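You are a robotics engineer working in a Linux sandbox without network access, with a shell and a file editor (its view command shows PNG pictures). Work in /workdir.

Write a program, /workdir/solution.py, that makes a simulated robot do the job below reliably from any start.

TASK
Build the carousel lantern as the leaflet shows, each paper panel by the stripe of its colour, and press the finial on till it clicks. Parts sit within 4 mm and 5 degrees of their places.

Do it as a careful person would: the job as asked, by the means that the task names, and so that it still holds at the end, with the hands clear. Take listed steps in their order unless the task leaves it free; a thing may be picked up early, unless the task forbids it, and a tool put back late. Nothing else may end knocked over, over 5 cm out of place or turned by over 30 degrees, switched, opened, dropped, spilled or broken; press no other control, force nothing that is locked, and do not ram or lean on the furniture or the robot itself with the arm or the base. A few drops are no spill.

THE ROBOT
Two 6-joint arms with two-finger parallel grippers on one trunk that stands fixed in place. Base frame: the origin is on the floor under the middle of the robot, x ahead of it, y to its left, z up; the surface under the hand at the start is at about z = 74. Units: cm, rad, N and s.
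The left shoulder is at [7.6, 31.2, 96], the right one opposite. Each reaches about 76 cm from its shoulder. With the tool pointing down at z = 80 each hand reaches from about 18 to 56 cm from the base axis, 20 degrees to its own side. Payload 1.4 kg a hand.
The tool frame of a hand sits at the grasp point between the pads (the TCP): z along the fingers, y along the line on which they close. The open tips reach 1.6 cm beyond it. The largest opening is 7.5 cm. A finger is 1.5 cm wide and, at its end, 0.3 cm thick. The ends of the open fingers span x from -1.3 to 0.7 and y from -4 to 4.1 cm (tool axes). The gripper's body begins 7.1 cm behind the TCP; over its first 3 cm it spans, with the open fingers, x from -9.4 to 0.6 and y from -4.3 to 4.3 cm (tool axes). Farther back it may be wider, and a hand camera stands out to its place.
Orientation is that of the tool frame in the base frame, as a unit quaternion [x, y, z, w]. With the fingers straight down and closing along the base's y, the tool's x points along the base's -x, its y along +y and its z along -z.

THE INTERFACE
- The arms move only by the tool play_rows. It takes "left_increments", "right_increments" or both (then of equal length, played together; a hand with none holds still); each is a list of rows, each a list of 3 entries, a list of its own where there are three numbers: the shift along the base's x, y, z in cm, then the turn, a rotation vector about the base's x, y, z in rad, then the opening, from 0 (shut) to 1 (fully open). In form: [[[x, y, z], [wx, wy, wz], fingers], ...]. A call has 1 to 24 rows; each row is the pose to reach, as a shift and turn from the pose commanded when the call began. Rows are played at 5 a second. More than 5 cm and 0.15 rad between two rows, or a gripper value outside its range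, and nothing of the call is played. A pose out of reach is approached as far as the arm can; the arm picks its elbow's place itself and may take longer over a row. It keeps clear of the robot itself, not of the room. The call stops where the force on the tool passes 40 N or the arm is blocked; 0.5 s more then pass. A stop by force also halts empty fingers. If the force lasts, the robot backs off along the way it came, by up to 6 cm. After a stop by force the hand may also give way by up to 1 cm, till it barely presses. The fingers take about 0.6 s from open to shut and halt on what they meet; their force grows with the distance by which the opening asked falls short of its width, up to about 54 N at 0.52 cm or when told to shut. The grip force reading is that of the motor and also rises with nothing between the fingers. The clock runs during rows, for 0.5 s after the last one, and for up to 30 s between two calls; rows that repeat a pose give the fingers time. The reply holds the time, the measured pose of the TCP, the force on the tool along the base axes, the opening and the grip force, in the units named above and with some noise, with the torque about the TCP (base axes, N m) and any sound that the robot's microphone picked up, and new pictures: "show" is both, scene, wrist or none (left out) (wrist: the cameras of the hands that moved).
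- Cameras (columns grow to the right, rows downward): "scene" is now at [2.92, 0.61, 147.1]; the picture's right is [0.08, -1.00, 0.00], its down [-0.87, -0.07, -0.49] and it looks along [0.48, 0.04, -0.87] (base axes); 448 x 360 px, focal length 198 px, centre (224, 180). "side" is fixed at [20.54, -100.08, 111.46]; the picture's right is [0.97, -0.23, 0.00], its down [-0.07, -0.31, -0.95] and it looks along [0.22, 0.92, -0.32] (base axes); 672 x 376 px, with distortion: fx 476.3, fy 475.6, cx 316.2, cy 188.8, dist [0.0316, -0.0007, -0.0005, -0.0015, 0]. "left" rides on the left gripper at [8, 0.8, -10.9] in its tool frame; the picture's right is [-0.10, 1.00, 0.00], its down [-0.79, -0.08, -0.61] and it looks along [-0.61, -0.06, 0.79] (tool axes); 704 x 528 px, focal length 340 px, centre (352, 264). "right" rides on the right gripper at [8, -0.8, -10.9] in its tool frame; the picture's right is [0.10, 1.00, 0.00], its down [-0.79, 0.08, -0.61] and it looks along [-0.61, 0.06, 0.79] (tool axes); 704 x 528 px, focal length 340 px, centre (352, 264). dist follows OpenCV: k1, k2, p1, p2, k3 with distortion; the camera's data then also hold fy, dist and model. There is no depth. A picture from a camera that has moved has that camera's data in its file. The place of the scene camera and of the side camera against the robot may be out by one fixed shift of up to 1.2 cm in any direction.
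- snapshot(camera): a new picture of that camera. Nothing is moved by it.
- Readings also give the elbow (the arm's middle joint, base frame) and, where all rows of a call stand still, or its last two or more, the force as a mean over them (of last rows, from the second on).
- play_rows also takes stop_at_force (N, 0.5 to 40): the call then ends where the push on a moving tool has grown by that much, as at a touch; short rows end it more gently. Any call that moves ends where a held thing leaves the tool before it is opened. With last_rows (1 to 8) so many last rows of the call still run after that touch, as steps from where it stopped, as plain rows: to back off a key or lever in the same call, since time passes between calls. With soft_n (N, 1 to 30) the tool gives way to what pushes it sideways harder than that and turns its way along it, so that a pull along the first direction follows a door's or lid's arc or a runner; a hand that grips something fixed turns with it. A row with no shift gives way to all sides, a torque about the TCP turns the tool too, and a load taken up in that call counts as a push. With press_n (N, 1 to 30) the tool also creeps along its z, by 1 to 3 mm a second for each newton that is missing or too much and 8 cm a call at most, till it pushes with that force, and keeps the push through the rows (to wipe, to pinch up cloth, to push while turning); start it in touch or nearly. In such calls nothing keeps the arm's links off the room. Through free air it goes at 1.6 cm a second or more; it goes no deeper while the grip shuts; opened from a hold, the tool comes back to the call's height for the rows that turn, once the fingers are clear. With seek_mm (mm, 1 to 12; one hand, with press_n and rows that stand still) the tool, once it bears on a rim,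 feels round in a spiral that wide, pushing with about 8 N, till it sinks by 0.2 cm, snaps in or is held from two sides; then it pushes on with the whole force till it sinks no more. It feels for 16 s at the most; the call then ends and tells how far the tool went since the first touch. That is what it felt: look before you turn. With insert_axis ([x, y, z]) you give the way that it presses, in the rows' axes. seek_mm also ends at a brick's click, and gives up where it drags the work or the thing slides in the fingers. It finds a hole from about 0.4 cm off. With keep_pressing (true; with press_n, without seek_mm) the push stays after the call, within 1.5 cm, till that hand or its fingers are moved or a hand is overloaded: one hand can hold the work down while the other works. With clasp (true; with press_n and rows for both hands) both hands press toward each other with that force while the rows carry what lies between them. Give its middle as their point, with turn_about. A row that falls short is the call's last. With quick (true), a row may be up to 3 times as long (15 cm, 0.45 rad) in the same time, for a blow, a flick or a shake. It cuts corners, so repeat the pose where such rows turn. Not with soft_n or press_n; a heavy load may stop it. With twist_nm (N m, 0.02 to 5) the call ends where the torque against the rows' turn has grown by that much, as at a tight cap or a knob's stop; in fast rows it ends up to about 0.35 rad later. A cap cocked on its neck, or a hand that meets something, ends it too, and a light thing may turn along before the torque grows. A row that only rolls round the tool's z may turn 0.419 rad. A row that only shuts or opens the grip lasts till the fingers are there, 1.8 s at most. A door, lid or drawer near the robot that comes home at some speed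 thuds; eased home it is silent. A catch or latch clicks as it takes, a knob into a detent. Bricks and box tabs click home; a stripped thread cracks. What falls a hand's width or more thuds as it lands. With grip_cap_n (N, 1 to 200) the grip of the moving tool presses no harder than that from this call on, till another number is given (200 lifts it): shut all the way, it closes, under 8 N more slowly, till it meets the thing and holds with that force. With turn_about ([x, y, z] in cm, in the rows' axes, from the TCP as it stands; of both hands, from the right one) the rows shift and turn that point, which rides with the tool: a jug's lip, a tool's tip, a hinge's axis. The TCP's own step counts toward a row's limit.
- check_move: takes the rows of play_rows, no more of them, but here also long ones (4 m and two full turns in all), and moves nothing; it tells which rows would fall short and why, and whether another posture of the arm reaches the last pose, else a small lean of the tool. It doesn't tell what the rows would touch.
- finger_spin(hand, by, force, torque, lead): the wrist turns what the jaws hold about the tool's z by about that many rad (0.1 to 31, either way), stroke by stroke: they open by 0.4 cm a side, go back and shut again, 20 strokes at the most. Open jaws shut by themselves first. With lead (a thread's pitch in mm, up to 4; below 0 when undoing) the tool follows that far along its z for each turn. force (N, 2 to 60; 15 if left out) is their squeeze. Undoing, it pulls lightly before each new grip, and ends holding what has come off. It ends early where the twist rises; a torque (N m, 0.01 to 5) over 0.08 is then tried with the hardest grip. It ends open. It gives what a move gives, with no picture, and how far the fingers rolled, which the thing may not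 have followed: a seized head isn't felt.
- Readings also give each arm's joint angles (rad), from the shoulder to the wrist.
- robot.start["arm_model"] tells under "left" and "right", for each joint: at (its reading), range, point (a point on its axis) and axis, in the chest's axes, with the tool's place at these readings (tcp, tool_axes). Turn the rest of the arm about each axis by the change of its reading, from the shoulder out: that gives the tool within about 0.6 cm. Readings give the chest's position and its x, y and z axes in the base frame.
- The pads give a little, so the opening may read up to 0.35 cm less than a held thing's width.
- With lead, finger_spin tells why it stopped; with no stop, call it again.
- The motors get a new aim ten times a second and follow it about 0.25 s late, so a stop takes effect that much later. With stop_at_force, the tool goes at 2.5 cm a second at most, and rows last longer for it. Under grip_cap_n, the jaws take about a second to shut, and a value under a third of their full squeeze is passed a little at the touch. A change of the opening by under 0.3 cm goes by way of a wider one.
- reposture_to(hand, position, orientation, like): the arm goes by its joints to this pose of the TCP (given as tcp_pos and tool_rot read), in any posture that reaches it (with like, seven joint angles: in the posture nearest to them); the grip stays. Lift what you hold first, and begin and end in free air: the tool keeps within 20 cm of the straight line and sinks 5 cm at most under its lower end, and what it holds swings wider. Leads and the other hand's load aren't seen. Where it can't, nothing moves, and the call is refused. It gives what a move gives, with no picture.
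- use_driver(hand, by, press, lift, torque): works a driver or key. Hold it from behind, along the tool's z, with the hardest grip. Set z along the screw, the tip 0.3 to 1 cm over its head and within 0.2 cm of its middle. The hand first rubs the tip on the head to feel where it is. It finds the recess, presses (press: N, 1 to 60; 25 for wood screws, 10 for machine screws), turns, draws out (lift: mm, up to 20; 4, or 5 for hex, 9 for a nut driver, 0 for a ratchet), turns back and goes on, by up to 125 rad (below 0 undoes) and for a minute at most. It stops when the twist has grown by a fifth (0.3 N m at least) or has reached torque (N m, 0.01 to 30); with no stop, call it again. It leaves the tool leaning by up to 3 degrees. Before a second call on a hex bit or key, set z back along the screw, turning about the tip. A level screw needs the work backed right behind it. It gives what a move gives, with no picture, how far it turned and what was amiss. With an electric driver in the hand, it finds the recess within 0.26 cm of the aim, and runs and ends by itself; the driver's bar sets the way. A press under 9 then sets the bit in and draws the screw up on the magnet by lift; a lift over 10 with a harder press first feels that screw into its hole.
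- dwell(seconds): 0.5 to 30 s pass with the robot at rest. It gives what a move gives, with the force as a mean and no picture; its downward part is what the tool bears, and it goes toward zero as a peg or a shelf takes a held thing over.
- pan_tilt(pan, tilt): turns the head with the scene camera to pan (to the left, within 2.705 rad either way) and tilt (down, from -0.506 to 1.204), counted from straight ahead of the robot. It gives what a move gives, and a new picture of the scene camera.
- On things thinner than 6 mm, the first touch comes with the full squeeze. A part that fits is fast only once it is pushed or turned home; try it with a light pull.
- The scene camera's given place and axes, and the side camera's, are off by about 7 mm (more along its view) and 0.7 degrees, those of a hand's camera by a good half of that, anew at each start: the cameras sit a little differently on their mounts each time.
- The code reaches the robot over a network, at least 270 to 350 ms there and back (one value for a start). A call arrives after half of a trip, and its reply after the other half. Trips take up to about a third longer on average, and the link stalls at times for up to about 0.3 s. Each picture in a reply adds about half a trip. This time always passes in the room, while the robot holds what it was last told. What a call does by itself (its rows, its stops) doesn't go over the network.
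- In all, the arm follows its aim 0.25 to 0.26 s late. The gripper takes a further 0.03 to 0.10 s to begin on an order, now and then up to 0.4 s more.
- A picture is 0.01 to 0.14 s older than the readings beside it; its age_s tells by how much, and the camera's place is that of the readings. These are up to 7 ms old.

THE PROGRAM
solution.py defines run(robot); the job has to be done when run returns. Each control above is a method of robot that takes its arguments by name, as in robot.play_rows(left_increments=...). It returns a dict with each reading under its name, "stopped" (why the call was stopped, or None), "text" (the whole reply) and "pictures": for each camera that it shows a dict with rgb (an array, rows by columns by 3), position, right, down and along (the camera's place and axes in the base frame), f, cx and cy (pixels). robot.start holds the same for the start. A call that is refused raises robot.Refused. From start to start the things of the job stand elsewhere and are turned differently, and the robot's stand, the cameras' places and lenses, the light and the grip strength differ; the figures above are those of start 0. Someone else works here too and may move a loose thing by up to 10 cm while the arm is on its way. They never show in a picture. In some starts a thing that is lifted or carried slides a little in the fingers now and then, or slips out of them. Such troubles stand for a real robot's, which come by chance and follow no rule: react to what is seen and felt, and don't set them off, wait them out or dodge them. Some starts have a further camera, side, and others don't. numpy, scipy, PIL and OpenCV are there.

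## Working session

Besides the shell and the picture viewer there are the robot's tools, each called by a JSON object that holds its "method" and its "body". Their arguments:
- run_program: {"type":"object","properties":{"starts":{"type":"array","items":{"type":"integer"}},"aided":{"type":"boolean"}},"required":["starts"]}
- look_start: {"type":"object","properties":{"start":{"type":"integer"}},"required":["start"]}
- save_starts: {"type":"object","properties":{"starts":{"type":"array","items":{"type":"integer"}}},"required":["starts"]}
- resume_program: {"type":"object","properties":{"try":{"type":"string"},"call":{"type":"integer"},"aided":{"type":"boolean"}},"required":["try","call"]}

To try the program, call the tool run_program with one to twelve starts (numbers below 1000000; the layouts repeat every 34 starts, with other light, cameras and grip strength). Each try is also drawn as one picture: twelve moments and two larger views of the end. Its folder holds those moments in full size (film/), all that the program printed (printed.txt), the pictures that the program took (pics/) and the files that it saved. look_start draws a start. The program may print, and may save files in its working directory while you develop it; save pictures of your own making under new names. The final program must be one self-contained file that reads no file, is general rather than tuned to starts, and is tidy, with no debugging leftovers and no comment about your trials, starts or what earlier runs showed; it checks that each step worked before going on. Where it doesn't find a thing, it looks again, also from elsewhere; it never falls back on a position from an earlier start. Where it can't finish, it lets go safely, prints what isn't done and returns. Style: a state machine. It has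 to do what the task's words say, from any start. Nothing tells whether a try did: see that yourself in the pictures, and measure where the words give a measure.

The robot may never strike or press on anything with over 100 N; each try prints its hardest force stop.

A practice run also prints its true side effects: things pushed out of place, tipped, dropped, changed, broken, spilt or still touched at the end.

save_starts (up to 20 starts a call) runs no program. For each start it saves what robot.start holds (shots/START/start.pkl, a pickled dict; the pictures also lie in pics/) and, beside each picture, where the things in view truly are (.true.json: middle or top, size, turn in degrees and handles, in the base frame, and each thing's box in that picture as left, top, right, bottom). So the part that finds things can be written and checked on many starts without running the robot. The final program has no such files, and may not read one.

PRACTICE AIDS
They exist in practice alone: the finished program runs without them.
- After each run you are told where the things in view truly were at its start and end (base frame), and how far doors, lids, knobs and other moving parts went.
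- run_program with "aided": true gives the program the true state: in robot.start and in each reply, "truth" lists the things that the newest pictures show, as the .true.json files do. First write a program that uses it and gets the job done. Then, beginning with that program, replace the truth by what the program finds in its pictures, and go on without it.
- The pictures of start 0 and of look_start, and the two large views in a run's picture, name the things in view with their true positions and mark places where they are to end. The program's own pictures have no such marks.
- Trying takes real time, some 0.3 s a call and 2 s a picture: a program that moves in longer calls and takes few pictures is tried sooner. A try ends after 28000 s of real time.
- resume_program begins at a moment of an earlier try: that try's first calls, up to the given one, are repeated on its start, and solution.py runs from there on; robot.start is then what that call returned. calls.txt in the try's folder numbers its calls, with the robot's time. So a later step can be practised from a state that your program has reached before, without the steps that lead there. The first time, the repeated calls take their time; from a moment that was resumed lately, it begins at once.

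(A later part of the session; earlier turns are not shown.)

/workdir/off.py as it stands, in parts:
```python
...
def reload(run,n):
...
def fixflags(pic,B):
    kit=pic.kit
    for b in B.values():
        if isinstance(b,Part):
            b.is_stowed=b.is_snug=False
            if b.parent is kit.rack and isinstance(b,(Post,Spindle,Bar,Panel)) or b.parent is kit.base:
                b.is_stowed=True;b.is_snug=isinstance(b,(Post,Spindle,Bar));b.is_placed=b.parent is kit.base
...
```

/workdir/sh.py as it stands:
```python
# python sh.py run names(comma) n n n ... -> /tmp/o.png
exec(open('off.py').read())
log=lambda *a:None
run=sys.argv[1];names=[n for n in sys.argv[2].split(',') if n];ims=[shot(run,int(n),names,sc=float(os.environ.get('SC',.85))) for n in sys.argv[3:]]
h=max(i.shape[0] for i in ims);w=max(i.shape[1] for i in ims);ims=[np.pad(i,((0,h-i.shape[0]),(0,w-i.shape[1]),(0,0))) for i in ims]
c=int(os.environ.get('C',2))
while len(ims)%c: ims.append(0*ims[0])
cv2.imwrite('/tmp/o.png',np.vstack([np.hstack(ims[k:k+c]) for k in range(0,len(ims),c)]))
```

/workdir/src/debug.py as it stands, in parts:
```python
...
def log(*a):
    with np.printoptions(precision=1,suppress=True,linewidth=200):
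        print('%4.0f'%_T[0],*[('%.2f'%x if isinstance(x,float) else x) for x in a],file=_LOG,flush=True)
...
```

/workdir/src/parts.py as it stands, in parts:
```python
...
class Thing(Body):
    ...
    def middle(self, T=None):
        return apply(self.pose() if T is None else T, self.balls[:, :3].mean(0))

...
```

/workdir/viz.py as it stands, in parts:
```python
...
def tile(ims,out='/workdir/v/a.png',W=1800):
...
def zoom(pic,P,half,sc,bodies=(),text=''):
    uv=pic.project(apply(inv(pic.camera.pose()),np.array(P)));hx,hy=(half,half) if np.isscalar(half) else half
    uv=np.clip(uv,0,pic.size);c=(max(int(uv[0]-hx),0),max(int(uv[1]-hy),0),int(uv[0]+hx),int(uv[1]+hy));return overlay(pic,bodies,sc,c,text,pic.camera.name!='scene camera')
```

View /tmp/o.png

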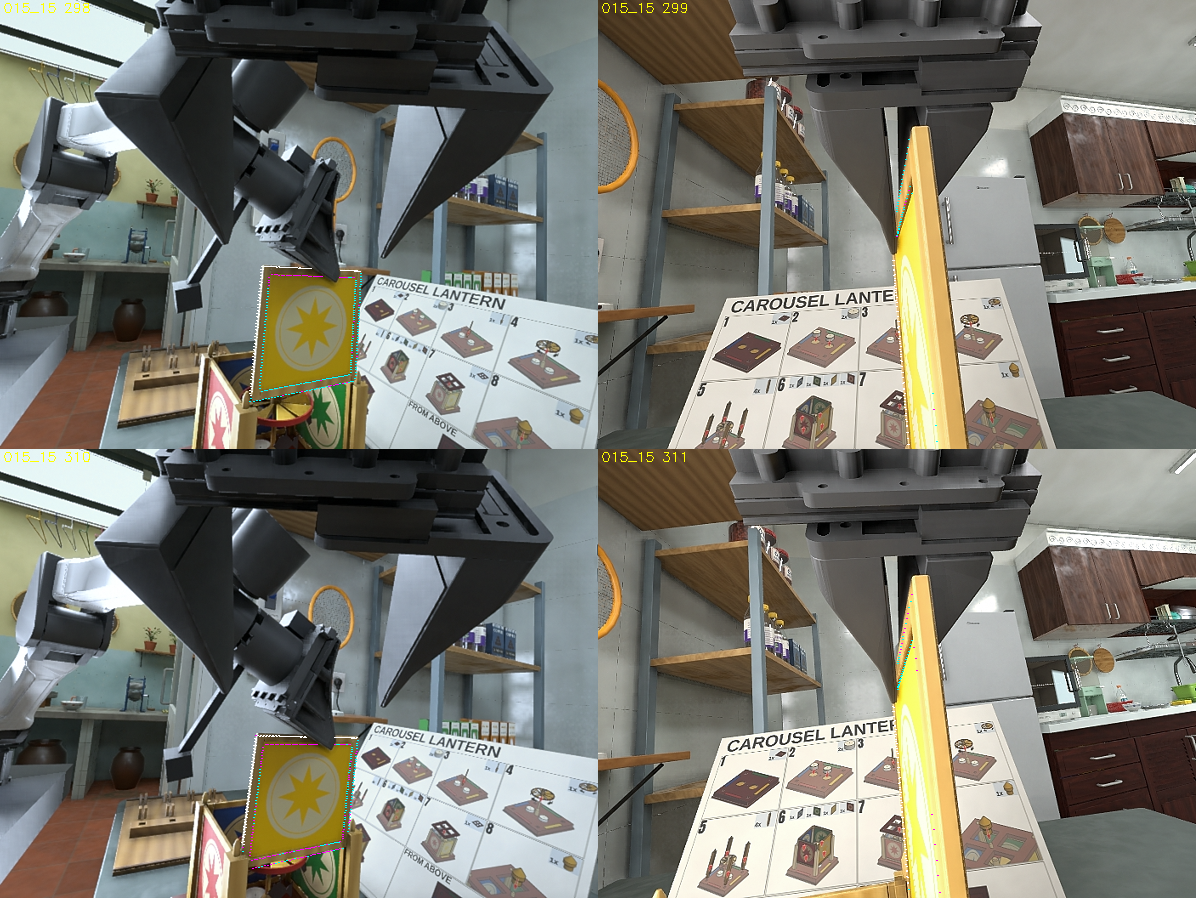

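```bash
cd /workdir && f() { awk -v a=$2 -v b=$3 '$1>=a && $1<=b' runs/015_start$1/log.txt | grep -E "==|>>|TROUBLE|way |pick|held|vague|MISS|regain|NOTE.*(reach|stopped)" | grep -v -E "== (FIT|SEAT|RECOVER|CHECK)" | cut -c1-150; }; f 11 1290 1800
```

```text
1292 >> SEAT blue panel mm[0.6 -0.7 0.2] deg[-0.2 -0.0 0.1] 0.10 0.05 [ 1.  -0.4  3.8]
1292 == RELEASE blue panel cpu 306.78
1298 >> CHECK blue panel [True, True] mm[0.4 -0.6 0.0] deg[0.1 -0.2 0.3]
1298 == CHOOSE blue panel cpu 307.18
1298 pick yellow panel 14.64 right
1298 == TAKE yellow panel cpu 307.83
1328 held mm[-0.8 0.6 0.7] deg[0.4 0.7 -0.1]
1328 == BRING yellow panel cpu 308.78
1328 way 2.52 2.52 1 slack 1.00
1351   vague 0.20
1359   vague 0.23
1367   vague 0.21
1372 >> FIT plain yellow panel mm[0.6 -0.7 -10.6] deg[-1.4 -2.4 0.1] [ 0.1 12.1]
1376 >> SEAT yellow panel mm[0.5 -2.6 83.7] deg[-0.7 -0.3 0.3] 0.27 8.45 [-1.2  1.9  3. ]
1380 >> SEAT yellow panel mm[2.7 -1.9 47.7] deg[-0.6 -0.5 -0.1] 0.34 4.83 [-0.2  0.3  3.8]
1387 >> SEAT yellow panel mm[-0.6 4.8 17.3] deg[0.5 0.4 -0.3] 0.49 1.79 [-1.4 -0.6  7.1]
1387 TROUBLE Trouble('the yellow panel sticks on its way down')
1397 == BRING yellow panel cpu 317.62
1397 way 2.69 2.69 1 slack 1.00
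1404 TROUBLE Changed('the base has moved')
1407 == BRING yellow panel cpu 322.22
1407 way 2.51 2.51 1 slack 1.00
1418   vague 0.46
1428   vague again 0.39
1430   vague 0.35
1436   vague 0.33
1440 >> FIT plain yellow panel mm[-3.6 4.5 -1.2] deg[0.3 -0.5 -0.0] [ 0.6 12.9]
1444   vague 0.61
1454   vague again 0.45
1462   vague 0.51
1470   vague 0.49
1475 >> FIT rock yellow panel mm[-4.4 5.4 -1.7] deg[-0.3 0.7 -0.6] [ 0.7 12.9]
1479   vague 0.78
1491   vague again 0.42
1495   vague 0.44
1498   vague 0.42
1501 >> FIT plain yellow panel mm[-3.0 4.5 -2.8] deg[0.3 -1.0 -0.6] [ 0.6 12.8]
1506   vague 0.57
1517   vague again 0.48
1524   vague 0.51
1529   vague 0.31
1534 >> FIT stir yellow panel mm[-3.0 4.2 -2.5] deg[0.3 -1.2 -0.9] [ 0.6 12.8]
1538   vague 0.55
1553   vague again 0.50
1557   vague 0.42
1561 >> FIT plain yellow panel mm[0.8 4.5 -2.9] deg[-0.1 -1.1 -0.7] [ 0.5 12.7]
1565   vague 0.54
1577   vague again 0.45
1583   vague 0.52
1585   vague 0.45
1590 >> FIT rock yellow panel mm[-4.4 6.8 -0.9] deg[-0.2 0.2 -1.1] [ 0.9 12.9]
1590 TROUBLE Trouble('the yellow panel does not go into its place')
1594 == BRING yellow panel cpu 373.38
1594 way 2.43 2.43 1 slack 1.00
1604   vague 0.29
1608   vague 0.33
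1612 >> FIT plain yellow panel mm[-3.1 4.4 -2.2] deg[0.3 -0.6 -0.9] [ 0.6 12.8]
1616   vague 0.56
1630 TROUBLE Changed('the base has moved')
1633 == BRING yellow panel cpu 386.24
1633 way 2.26 2.26 1 slack 1.00
1648   vague 0.26
1656   vague 0.38
1665   vague 0.21
1671 >> FIT plain yellow panel mm[0.5 -1.1 -11.4] deg[-1.2 -2.6 0.0] [ 0.1 12. ]
1675 >> SEAT yellow panel mm[-0.4 -1.6 83.6] deg[-0.7 -0.1 0.1] 0.17 8.44 [-1.1  1.1  3.9]
1678 >> SEAT yellow panel mm[2.7 -0.4 48.8] deg[-0.3 -0.3 -0.4] 0.32 4.91 [ 0.4 -0.6  2.9]
1686 >> SEAT yellow panel mm[-0.7 6.6 17.5] deg[1.2 0.7 -0.7] 0.68 1.89 [ 0.2 -0.2  6.3]
1686 TROUBLE Trouble('the yellow panel sticks on its way down')
1695 == BRING yellow panel cpu 395.05
1695 way 2.50 2.50 1 slack 1.00
1707   vague 0.26
1715   vague 0.25
1723   vague 0.22
1728 >> FIT plain yellow panel mm[1.0 -1.3 -10.9] deg[-1.2 -2.3 0.1] [ 0.2 12. ]
1732 >> SEAT yellow panel mm[0.0 -2.3 83.6] deg[-0.6 -0.1 0.1] 0.23 8.43 [-0.6  1.2  2.9]
1736 >> SEAT yellow panel mm[3.0 -2.7 49.1] deg[-0.4 -0.6 -0.1] 0.41 4.96 [0.1 0.9 3.1]
1743 >> SEAT yellow panel mm[0.3 3.2 18.5] deg[0.7 0.5 -1.0] 0.34 1.93 [-1.9 -0.4  9.2]
1743 TROUBLE Trouble('the yellow panel sticks on its way down')
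1753 == BRING yellow panel cpu 403.72
1753 way 2.93 2.93 1 slack 1.00
1764   vague 0.24
1768   vague 0.33
1772 >> FIT plain yellow panel mm[-3.1 4.4 -0.8] deg[-0.2 -0.6 -0.3] [ 0.6 12.9]
1776   vague 0.42
1789   vague again 0.30
1794   vague 0.31
1797   vague 0.31
```

```bash
cd /workdir && export OMP_NUM_THREADS=1 OPENBLAS_NUM_THREADS=1 && awk '$1>=1372 && $1<=1387' runs/015_start11/log.txt | grep -E "PIC|see (yel|base)" | cut -c1-130;  awk '$1==1440' runs/015_start11/log.txt | grep PIC; python sh.py 015_11 "yellow panel" $(awk '($1==1387 || $1==1440) && $2=="PIC" {print $3}' runs/015_start11/log.txt)
```

```text
1372   PIC 363 left call 759
1372     see base 0.87 chi 0 len 347 sh 0.12 far 0.3 mm[0.0 0.2 0.0] deg[0.0 0.0 0.0]
1372     see yellow panel 0.99 chi 2 len 1095 sh 0.89 far 0.7 mm[0.4 -0.4 0.2] deg[0.0 -0.2 -0.0]
1372   PIC 364 right call 760
1372     see base 0.89 chi 4 len 287 sh 0.09 far 1.2 mm[0.1 -0.9 -0.4] deg[-0.0 0.0 -0.1]
1372     see yellow panel 0.70 chi 0 len 243 sh 0.52 far 0.4 mm[-0.0 0.0 -0.0] deg[-0.0 0.0 0.0]
1376   PIC 365 left call 762
1376     see yellow panel 0.97 chi 1 len 616 sh 0.56 far 0.5 mm[0.2 -0.6 0.1] deg[0.0 -0.1 0.0]
1376   PIC 366 right call 763
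1376     see base 0.76 chi 2 len 520 sh 0.18 far 1.2 mm[-0.3 -0.5 -0.4] deg[0.0 -0.0 -0.1]
1376     see yellow panel 0.79 chi 2 len 189 sh 0.46 far 0.7 mm[0.0 0.0 -0.0] deg[-0.0 -0.0 -0.0]
1380   PIC 367 left call 765
1380     see yellow panel 0.95 chi 0 len 443 sh 0.45 far 0.5 mm[1.1 -0.0 -0.0] deg[0.0 -0.1 -0.2]
1380   PIC 368 right call 766
1380     see yellow panel 0.75 chi 1 len 91 sh 0.24 far 0.3 mm[0.0 0.0 -0.0] deg[-0.0 0.0 0.0]
1384   PIC 369 left call 768
1384     see base 0.77 chi 10 len 251 sh 0.07 far 2.5 mm[-2.0 -1.3 -0.9] deg[0.0 0.1 -0.3]
1384     see yellow panel 0.90 chi 35 len 454 sh 0.31 far 1.2 mm[-1.1 -0.7 -0.1] deg[-0.9 0.2 0.1]
1384   PIC 370 right call 769
1384     see base 0.77 chi 1 len 295 sh 0.12 far 0.8 mm[-0.3 0.8 0.4] deg[-0.0 -0.0 0.1]
1387   PIC 371 left call 771
1387     see base 0.80 chi 5 len 259 sh 0.07 far 1.4 mm[-0.2 -0.8 -0.1] deg[-0.0 -0.1 -0.1]
1387     see yellow panel 0.91 chi 1 len 450 sh 0.30 far 0.6 mm[0.5 0.5 0.2] deg[-0.0 0.0 -0.1]
1387   PIC 372 right call 772
1440   PIC 386 left call 800
1440   PIC 387 right call 801
```

View /tmp/o.png

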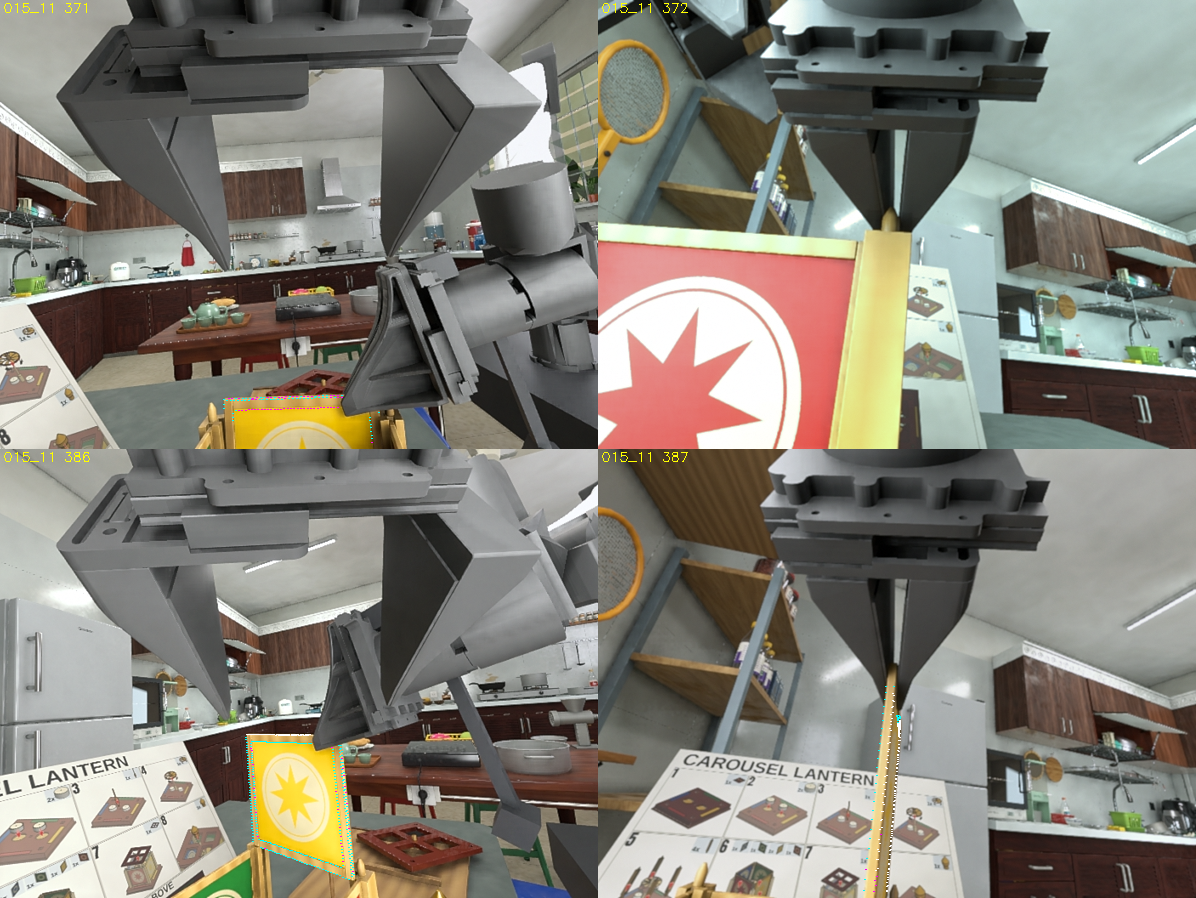

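```bash
cd /workdir && cat > lg.sh <<'E'
awk -v a=$2 -v b=$3 '$1>=a && $1<=b' runs/${B:-015}_start$1/log.txt | grep -E "==|>>|TROUBLE|way |pick|held|MISS|regain|dragged|grip|FOUND|find|NOTE.*(reach|stopped)$4" | grep -v -E "== (FIT|SEAT|RECOVER|CHECK)" | cut -c1-170
E
chmod +x lg.sh; ./lg.sh 22 180 400 '|path|set'; echo; ./lg.sh 22 990 1260
```

```text
 198 >> FIT plain tea light 2 mm[-0.1 -0.6 -3.3] deg[0.2 -0.1 1.6] [0.1 0.3]
 201 >> SEAT tea light 2 mm[0.1 -0.8 0.7] deg[-0.3 -0.2 -0.0] 0.08 0.07 [ 5.8 -5.4  0.2]
 201 == RELEASE tea light 2 cpu 47.98
 207 >> CHECK tea light 2 [True, True] mm[0.1 -1.6 0.1] deg[-0.7 0.0 0.0]
 207 == CHOOSE tea light 2 cpu 48.31
 207 pick tea light 1 inf []
 207 == MAKE_WAY tea light 1 cpu 48.44
 218   path left 3 gap 1.67 from 2.47
 228 set mm[-1.6 -0.4 -1.4] deg[-0.3 -0.6 -0.3]
 230 grip spindle 1.47 54.00
 233 dragged rack mm[25.6 2.1 -0.0] deg[0.0 0.0 -3.1] [ 8.6 -1.9 -2. ]
 237 dragged rack mm[-1.6 -7.6 -0.0] deg[0.0 -0.0 1.5] [ 9.2 -1.3 -1.9]
 241 dragged rack mm[0.5 -5.4 -0.0] deg[0.0 0.0 1.6] [ 0.8 -0.8  1.9]
 247 == CHOOSE tea light 1 cpu 59.21
 247 pick tea light 1 10.15 left
 247 == TAKE tea light 1 cpu 59.32
 249   path left 4 gap 1.21 from 0.75
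 262 NOTE call 113 play_rows ['stops so far: 1, the hardest at 40 N', 'stopped in row 5 (left hand): the force on the tool passed its limit at 40 N (the readings are from
 262 set mm[-0.3 0.2 -0.4] deg[-1.0 -0.2 2.3]
 264 grip tea light 1 3.44 26.40
 267 held mm[4.6 -0.1 1.6] deg[7.6 8.8 -4.2]
 267 == BRING tea light 1 cpu 60.30
 267 way inf inf 1 slack 1.00
 267 == SET_DOWN tea light 1 cpu 62.52
 267   path left None gap 1.36 from 0.73
 267   path right 2 gap 2.84 from 4.03
 277   path left None gap 1.36 from 0.68
 277 TROUBLE Trouble('the left arm finds no way')
 277 == BRING tea light 1 cpu 69.96
 277 way inf inf 1 slack 1.00
 277 == SET_DOWN tea light 1 cpu 71.87
 277   path left 4 gap 1.36 from 0.68
 303 == CHOOSE tea light 1 cpu 73.50
 303 == FIND tea light 1 cpu 73.50
 303 find tea light 1 [65.3 44.9 75.5]
 305   path left 2 gap 2.88 from 1.29
 308 == CHOOSE tea light 1 cpu 74.43
 308 pick tea light 1 1.92 left
 308 == TAKE tea light 1 cpu 75.11
 311   path left 2 gap 2.23 from 3.19
 320 set mm[0.3 -0.1 -0.7] deg[0.5 0.1 -0.2]
 324 grip tea light 1 0.00 42.30
 324 TROUBLE Trouble('the fingers have missed the tea light 1')
 329 == CHOOSE tea light 1 cpu 75.60
 329 pick tea light 1 3.04 left
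 329 == TAKE tea light 1 cpu 76.22
 331   path left 2 gap 0.30 from 2.04
 334 TROUBLE Changed('the tea light 1 has moved')
 337 == CHOOSE tea light 1 cpu 76.46
 337 pick tea light 1 4.29 left
 337 == TAKE tea light 1 cpu 77.07
 337   path left 2 gap 0.67 from -0.38
 348 set mm[-1.4 0.6 -0.8] deg[-0.2 -0.5 -0.1]
 350 grip tea light 1 3.51 25.80
 353 held mm[-0.2 -0.8 -2.0] deg[-1.1 0.7 -0.4]
 353 == BRING tea light 1 cpu 77.65
 353 way 1.20 1.20 1 slack 0.05
 353   path left 5 gap 1.83 from 1.08
 365   path right 2 gap 3.99 from 2.81
 387   path right 2 gap 4.03 from 4.03

1051 >> FIT plain green panel mm[45.3 6.7 -23.4] deg[1.6 -1.1 -0.2] [ 4.6 10.8]
1051 TROUBLE Trouble('the green panel cannot be moved on')
1051 == BRING green panel cpu 188.35
1051 way 2.60 2.60 1 slack 0.00
1100 >> FIT plain green panel mm[36.3 1.1 -34.1] deg[-1.0 1.5 -1.3] [3.8 9.7]
1100 TROUBLE Trouble('the green panel cannot be moved on')
1100 == BRING green panel cpu 196.62
1100 way 3.02 3.02 1 slack 0.00
1151 >> FIT plain green panel mm[51.0 5.7 -14.4] deg[-0.3 -3.1 0.5] [ 5.2 11.6]
1151 TROUBLE Trouble('the green panel cannot be moved on')
1151 == BRING green panel cpu 205.02
1151 way 1.96 1.96 1 slack 0.00
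1195 NOTE call 652 play_rows ["right hand out of reach, approached as far as the arm can: row 1 (row 1: the arm can't take that pose from this posture; short by 1.2 cm an
1196     MISS green panel 0.34 chi 224 len 412 sh 0.60 far 2.6 
1196     regain green panel 0.37 215.04 0.33 43
1196 >> FIT plain green panel mm[41.6 6.3 17.6] deg[0.1 -4.4 -0.6] [ 4.3 14.8]
1230 >> FIT rock green panel mm[2.6 2.8 0.9] deg[1.8 -2.8 -1.4] [ 0.5 13.3]
```

```bash
cd /workdir && export OMP_NUM_THREADS=1 OPENBLAS_NUM_THREADS=1 && awk '$1>=247 && $1<=336' runs/015_start22/log.txt | grep -E "PIC|tea light 1|nudge|NOTE.*stopped|path" | cut -c1-150; sed -n 108,118p runs/015_start22/calls.txt | cut -c1-200
```

```text
 247   PIC 40 left call 105
 247 == CHOOSE tea light 1 cpu 59.21
 247 pick tea light 1 10.15 left
 247 == TAKE tea light 1 cpu 59.32
 249   path left 4 gap 1.21 from 0.75
 254   PIC 41 left call 108
 257   PIC 42 left call 110
 257     see tea light 1 0.68 chi 2 len 195 sh 0.73 far 1.6 mm[1.5 -1.3 -0.6] deg[0.4 0.0 -1.9]
 260   PIC 43 left call 112
 260     see tea light 1 0.75 chi 1 len 246 sh 0.73 far 1.0 mm[0.5 -0.0 -1.2] deg[0.1 0.0 -1.5]
 262 NOTE call 113 play_rows ['stops so far: 1, the hardest at 40 N', 'stopped in row 5 (left hand): the force on the tool passed its limit at 40 N (t
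 264 grip tea light 1 3.44 26.40
 264   PIC 44 left call 115
 264     see tea light 1 0.43 chi 22 len 256 sh 0.75 far 3.3 mm[3.0 2.0 3.3] deg[1.2 -5.8 0.2]
 267   PIC 45 left call 117
 267     see tea light 1 0.50 chi 3 len 232 sh 0.65 far 2.3 mm[3.3 0.3 2.5] deg[-0.3 -2.7 0.5]
 267 == BRING tea light 1 cpu 60.30
 267 == SET_DOWN tea light 1 cpu 62.52
 267   path left None gap 1.36 from 0.73
 267   path right 2 gap 2.84 from 4.03
 277   path left None gap 1.36 from 0.68
 277 == RECOVER tea light 1 cpu 69.96
 277 == BRING tea light 1 cpu 69.96
 277 == SET_DOWN tea light 1 cpu 71.87
 277   path left 4 gap 1.36 from 0.68
 289   PIC 46 left call 120
 293     nudge [-0.  -0.   0.  14.  11.7 -3.1] [-1.6 -0.5  0.1 18.1 13.4 -3.5] [15.  35.4 22.  19.1 15.9 11. ]
 295     nudge [-0.  -0.   0.  -5.  -0.   4.1] [-0.4 -0.3  0.1  0.4  0.6  8.7] [15.  35.4 22.  20.5 14.5  7.2]
 296     nudge [-0.  -0.   0.  -5.  -0.  -4.5] [-0.2 -0.   0.3 -1.8 -0.5 -3.2] [15.  35.4 22.  23.9 14.5 10.6]
 303 == CHOOSE tea light 1 cpu 73.50
 303 == FIND tea light 1 cpu 73.50
 303 find tea light 1 [65.3 44.9 75.5]
 305   path left 2 gap 2.88 from 1.29
 308   PIC 47 left call 131
 308     see tea light 1 0.69 chi 0 len 268 sh 1.00 far 1.1 mm[-1.9 1.7 -1.2] deg[-0.2 0.2 0.1]
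 308 == CHOOSE tea light 1 cpu 74.43
 308 pick tea light 1 1.92 left
 308 == TAKE tea light 1 cpu 75.11
 311   path left 2 gap 2.23 from 3.19
 314   PIC 48 left call 134
 314     see tea light 1 0.58 chi 0 len 280 sh 1.00 far 1.0 mm[-0.9 -0.8 -1.7] deg[-0.2 0.1 0.0]
 317   PIC 49 left call 136
 317     see tea light 1 0.50 chi 1 len 325 sh 1.00 far 1.3 mm[-0.5 0.3 -1.6] deg[0.1 -0.2 0.1]
 319     nudge [  0.   11.2  -0.  -12.7  -7.    0. ] [  1.8  12.1 -10.1 -11.9 -12.4   2.1] [15.  35.4 22.  26.  16.2  7.2]
 320     nudge [ 0.  -0.   0.   8.6  7.2 -3.7] [ 0.7 -0.8  1.9 10.7  5.8 -4.9] [15.  35.  22.  16.5 14.5 12.1]
 324 grip tea light 1 0.00 42.30
 324 TROUBLE Trouble('the fingers have missed the tea light 1')
 324 == RECOVER tea light 1 cpu 75.58
 329 == CHOOSE tea light 1 cpu 75.60
 329 pick tea light 1 3.04 left
 329 == TAKE tea light 1 cpu 76.22
 331   path left 2 gap 0.30 from 2.04
 334   PIC 50 left call 145
 334     see tea light 1 0.75 chi 175 len 240 sh 1.00 far 2.1 mm[21.0 1.2 -1.7] deg[0.8 -0.8 -1.7]
 334 TROUBLE Changed('the tea light 1 has moved')
 334 == RECOVER tea light 1 cpu 76.45
108 254.3 s snapshot
109 256.6 s play_rows
110 257.0 s snapshot
111 259.5 s play_rows
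112 259.8 s snapshot
113 261.7 s play_rows
114 264.2 s play_rows
115 264.6 s snapshot
116 267.0 s play_rows
117 267.4 s snapshot
118 276.9 s play_rows
```

```bash
cd /workdir && export OMP_NUM_THREADS=1 OPENBLAS_NUM_THREADS=1 && SC=.7 C=3 python sh.py 015_22 "tea light 1" 42 43 44 45 49 50
```

```text
(no output)
```

View /tmp/o.png

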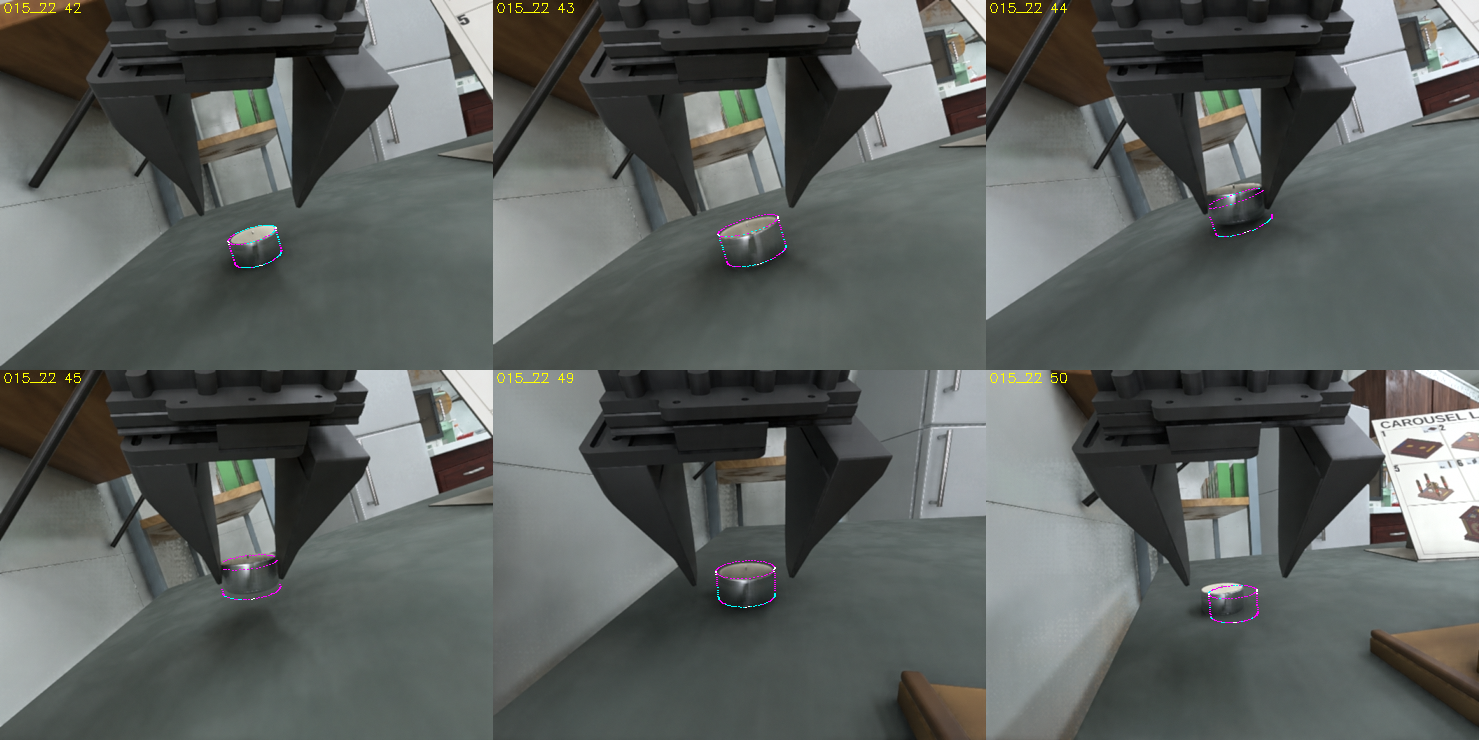

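```bash
cd /workdir && ./lg.sh 13 230 560 '|path.*None|set|lined' | cut -c1-140;  awk '$1>=325 && $1<=375' runs/015_start13/log.txt | grep -E "PIC|tea light|base" | cut -c1-130
```

```text
 243   lined [ 0.2  2.9 -1.7] [0.9 0.9 0.9]
 247   lined [ 0.2 -0.2 -1.1] [0.7 2.6 1.1]
 247   lined [ 0.3 -0.3 -1.3] [0.9 3.  1. ]
 253 >> FIT plain tea light 1 mm[-1.0 -1.5 -0.6] deg[0.5 -0.2 -0.7] [0.2 0.5]
 270   lined [ 0.1 -2.   2. ] [ 0.4  1.3 -0.4]
 273   lined [ 0.4 -0.6  0.5] [ 1.8  3.3 -0.6]
 273   lined [ 0.9 -1.   0.2] [ 1.8  3.7 -0.6]
 282 >> FIT stir tea light 1 mm[6.3 -6.2 2.4] deg[5.4 7.5 -1.5] [0.9 0.8]
 303   lined [ 13.8 -11.3 -12.1] [ 2.8  3.6 -0.8]
 313   lined [ -2.9   1.6 -12.1] [ 2.9  3.8 -0.1]
 324   lined [ -5.4   3.1 -11.3] [ 3.1  3.7 -0.7]
 338 >> FIT plain tea light 1 mm[8.1 -5.9 26.1] deg[-3.9 -6.5 2.4] [1.  3.2]
 356   lined [ -8.3  -1.5 -27.4] [ 3.   5.9 -0.9]
 367   lined [ -8.4   1.  -24.5] [ 2.9 12.7 -3.3]
 378   lined [ -6.    5.2 -15. ] [ 8.2 13.8 -8.5]
 392 >> FIT stir tea light 1 mm[3.1 -9.2 19.6] deg[-4.0 -19.5 8.0] [1.  2.6]
 415   lined [ -8.7   0.7 -16.8] [ 2.3  2.9 -2.8]
 426   lined [ -4.6  -2.5 -31.2] [ 3.8 14.6 -3.4]
 437   lined [ -6.1  -0.9 -28.8] [ 4.6 13.6 -5.5]
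 454 >> FIT plain tea light 1 mm[8.1 -13.7 30.6] deg[-5.4 -19.0 8.6] [1.6 3.7]
 476   lined [-14.9   4.6 -30.4] [ 1.8  1.4 -1.7]
 488   lined [ -6.    3.2 -25.9] [ 8.1 15.5 -6.5]
 499   lined [ -3.6   4.  -22.9] [11.8 23.  -8. ]
 515 >> FIT stir tea light 1 mm[2.3 -16.4 25.1] deg[-16.8 -26.6 7.2] [1.7 3.1]
 515 TROUBLE Trouble('the tea light 1 does not go into its place')
 515 == BRING tea light 1 cpu 165.70
 515 way inf inf 1 slack 1.00
 515 == SET_DOWN tea light 1 cpu 167.50
 515   path left None gap -9.00 from -1.08
 522   path left None gap -9.00 from -1.06
 522 TROUBLE Trouble('the left arm finds no way')
 522 == BRING tea light 1 cpu 167.79
 522 way inf inf 1 slack 1.00
 522 == SET_DOWN tea light 1 cpu 169.75
 522   path left None gap -9.00 from -1.06
 522   path left None gap -9.00 from -1.06
 522 TROUBLE Trouble('the left arm finds no way')
 522 == BRING tea light 1 cpu 170.00
 522 way inf inf 1 slack 1.00
 522 == SET_DOWN tea light 1 cpu 171.76
 522   path left None gap -9.00 from -1.06
 522   path left None gap -9.00 from -1.06
 522 TROUBLE Trouble('the left arm finds no way')
 522 == GIVE_UP tea light 1 cpu 172.02
 522   path left None gap -9.00 from -1.06
 522   path left None gap -9.00 from -1.06
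 533 == CHOOSE None cpu 172.32
 533 pick spindle 3.20 left
 533 == TAKE spindle cpu 172.48
 550 set mm[-0.7 0.3 0.8] deg[-0.5 0.2 0.5]
 551 grip spindle 1.48 54.00
 554 held mm[-1.4 0.0 0.5] deg[-0.0 -1.0 0.3]
 554 == BRING spindle cpu 173.58
 554 way 3.34 3.34 1 slack 0.05
 558     MISS tea light 1 0.23 chi 1 len 280 sh 1.00 far 2.0 
 338   PIC 72 right call 149
 338     see base 0.85 chi 1 len 416 sh 0.15 far 1.2 mm[-0.5 -0.2 -0.4] deg[-0.1 0.1 0.0]
 338   PIC 73 left call 150
 338     see base 0.60 chi 0 len 820 sh 0.53 far 1.2 mm[0.2 0.4 -0.8] deg[-0.2 0.2 -0.0]
 338     see tea light 1 0.92 chi 5446 len 185 sh 0.70 far 2.7 mm[-0.1 3.7 9.5] deg[0.6 1.6 0.9]
 338 >> FIT plain tea light 1 mm[8.1 -5.9 26.1] deg[-3.9 -6.5 2.4] [1.  3.2]
 338 == FIT tea light 1 cpu 121.66
 342   PIC 74 right call 152
 342     see base 0.78 chi 0 len 446 sh 0.16 far 0.3 mm[-0.1 0.0 0.0] deg[-0.0 -0.0 0.0]
 342   PIC 75 left call 153
 342     see base 0.53 chi 0 len 959 sh 0.52 far 1.1 mm[-0.2 -0.1 -0.7] deg[-0.0 0.1 -0.0]
 342     see tea light 1 0.84 chi 15 len 184 sh 0.71 far 4.1 mm[-0.3 -0.0 5.7] deg[-0.5 -3.2 -0.3]
 356   PIC 76 right call 155
 356     see base 0.73 chi 1 len 468 sh 0.17 far 1.7 mm[0.8 0.3 0.8] deg[0.1 -0.1 -0.0]
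 356   PIC 77 left call 156
 356     see base 0.55 chi 1 len 959 sh 0.51 far 0.7 mm[-0.3 -0.1 -0.1] deg[0.0 0.0 -0.0]
 356     see tea light 1 0.77 chi 71 len 189 sh 0.69 far 1.2 mm[0.0 0.2 1.0] deg[-0.1 0.2 -0.6]
 367   PIC 78 right call 162
 367     see base 0.85 chi 2 len 422 sh 0.16 far 1.4 mm[-0.1 -0.3 -0.5] deg[-0.1 0.1 -0.0]
 367   PIC 79 left call 163
 367     see base 0.60 chi 0 len 826 sh 0.51 far 0.9 mm[0.3 0.2 0.6] deg[-0.1 -0.0 0.1]
 367     see tea light 1 0.87 chi 1003 len 196 sh 0.70 far 3.3 mm[-0.5 0.4 -2.8] deg[-1.3 -3.5 0.2]
```

```bash
cd /workdir && export OMP_NUM_THREADS=1 OPENBLAS_NUM_THREADS=1 && awk '$1>=195 && $1<=324' runs/015_start13/log.txt | grep -E "PIC|tea light 1|vague|way|held|grip|set" | cut -c1-120
```

```text
 195   PIC 36 left call 75
 195     see tea light 1 0.75 chi 1 len 205 sh 0.73 far 0.8 mm[-0.4 -0.5 -0.6] deg[0.1 -0.0 -0.4]
 198   PIC 37 left call 77
 198     see tea light 1 0.90 chi 2 len 336 sh 1.00 far 1.4 mm[0.6 1.5 -0.2] deg[-0.0 0.2 -0.6]
 200 set mm[0.1 0.4 -0.7] deg[-0.8 -0.2 0.2]
 202 grip tea light 1 3.47 26.60
 202   PIC 38 left call 80
 202     see tea light 1 0.89 chi 1 len 267 sh 0.73 far 0.9 mm[0.5 0.2 0.6] deg[-0.4 0.3 -0.1]
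 205   PIC 39 left call 82
 205     see tea light 1 0.86 chi 0 len 265 sh 0.73 far 0.7 mm[0.7 -0.2 -0.2] deg[-0.4 -0.1 0.3]
 205 held mm[1.2 -0.3 -1.2] deg[-0.7 -0.1 0.2]
 205 == BRING tea light 1 cpu 69.85
 205 way 1.02 1.02 1 slack 0.00
 208   PIC 40 left call 84
 211   PIC 41 left call 86
 211     see tea light 1 0.53 chi 0 len 266 sh 0.73 far 0.8 mm[1.0 -0.4 -0.3] deg[-0.5 -1.5 0.1]
 226   PIC 42 right call 88
 226   PIC 43 left call 89
 226     see tea light 1 0.57 chi 0 len 265 sh 0.73 far 0.5 mm[0.3 -0.1 -0.1] deg[-0.1 0.0 0.8]
 226 == FIT tea light 1 cpu 81.07
 229   PIC 44 right call 91
 229   PIC 45 left call 92
 229     see tea light 1 0.73 chi 83 len 264 sh 0.73 far 1.5 mm[0.1 -0.7 0.6] deg[-0.3 -0.8 -0.2]
 229   vague 0.73
 243   PIC 46 right call 94
 243   PIC 47 left call 95
 243     see tea light 1 0.75 chi 2 len 264 sh 0.73 far 0.7 mm[0.2 -0.2 -0.1] deg[-0.2 -0.1 -0.5]
 243   vague again 0.57
 247   PIC 48 right call 98
 247   PIC 49 left call 99
 247     see tea light 1 0.79 chi 28 len 264 sh 0.72 far 1.0 mm[0.3 -0.3 0.4] deg[-0.8 -1.7 0.0]
 247   vague 0.71
 247   PIC 50 right call 100
 247   PIC 51 left call 101
 247     see tea light 1 0.77 chi 8 len 265 sh 0.72 far 0.8 mm[-0.1 0.0 0.2] deg[-0.2 -0.4 0.1]
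 247   vague 0.54
 253   PIC 52 right call 103
 253   PIC 53 left call 104
 253     see tea light 1 0.73 chi 170 len 244 sh 0.64 far 1.8 mm[-1.6 1.1 -0.7] deg[1.2 2.8 0.2]
 253 >> FIT plain tea light 1 mm[-1.0 -1.5 -0.6] deg[0.5 -0.2 -0.7] [0.2 0.5]
 256 == FIT tea light 1 cpu 93.92
 257   PIC 54 right call 107
 257   PIC 55 left call 108
 257     see tea light 1 0.72 chi 2 len 269 sh 0.72 far 1.5 mm[-0.1 0.2 1.5] deg[-1.0 -2.7 0.4]
 257   vague 0.74
 270   PIC 56 right call 110
 270   PIC 57 left call 111
 270     see tea light 1 0.69 chi 80 len 271 sh 0.73 far 1.0 mm[-1.3 0.5 -0.6] deg[0.5 1.5 -0.2]
 270   vague again 0.74
 273   PIC 58 right call 113
 273   PIC 59 left call 114
 273     see tea light 1 0.70 chi 48 len 275 sh 0.73 far 1.7 mm[-0.4 0.4 1.0] deg[-0.6 -2.1 -0.1]
 273   vague 0.74
 273   PIC 60 right call 115
 273   PIC 61 left call 116
 273     see tea light 1 0.78 chi 11 len 275 sh 0.71 far 1.2 mm[-0.5 0.3 0.4] deg[-0.0 -0.4 -0.0]
 273   vague 0.55
 282   PIC 62 right call 120
 282   PIC 63 left call 121
 282     see tea light 1 0.89 chi 3288 len 253 sh 0.75 far 3.5 mm[6.3 -5.7 5.3] deg[5.4 12.0 -0.5]
 282 >> FIT stir tea light 1 mm[6.3 -6.2 2.4] deg[5.4 7.5 -1.5] [0.9 0.8]
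 285 == FIT tea light 1 cpu 106.05
 288   PIC 64 right call 124
 288   PIC 65 left call 125
 288     see tea light 1 0.93 chi 148 len 272 sh 0.72 far 3.4 mm[-14.8 7.0 7.9] deg[-2.1 -3.2 0.5]
 288   vague 0.98
 303   PIC 66 right call 127
 303   PIC 67 left call 128
 303     see tea light 1 0.92 chi 24 len 274 sh 0.72 far 0.5 mm[0.5 -0.1 -0.1] deg[0.1 0.1 -0.0]
 303   vague again 0.68
 313   PIC 68 right call 134
 313   PIC 69 left call 135
 313     see tea light 1 0.90 chi 26 len 254 sh 0.69 far 0.8 mm[0.6 -0.2 0.2] deg[-0.1 0.4 0.0]
 313   vague 0.83
 324   PIC 70 right call 141
 324   PIC 71 left call 142
 324     see tea light 1 0.88 chi 92 len 188 sh 0.61 far 1.1 mm[1.0 -0.3 -0.7] deg[0.2 0.4 0.1]
 324   vague 0.87
```

```bash
cd /workdir && export OMP_NUM_THREADS=1 OPENBLAS_NUM_THREADS=1 && cat > zz.py <<'E'
# python zz.py run names part half scale n n ... -> zooms round a part after locating
exec(open('off.py').read())
log=lambda *a:None
run=sys.argv[1];names=[n for n in sys.argv[2].split(',') if n];ims=[]
for n in sys.argv[6:]:
    pic,B=reload(run,int(n));fixflags(pic,B);bs=[B[k] for k in names]
    ims.append(zoom(pic,B[sys.argv[3]].middle(),int(sys.argv[4]),float(sys.argv[5]),bs,n))
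tile(ims,'/tmp/o.png',1500)
E
python zz.py 015_13 "tea light 1,base" "tea light 1" 90 2 42 43 46 51 52 53 61 62 63 65
```

```text
(no output)
```

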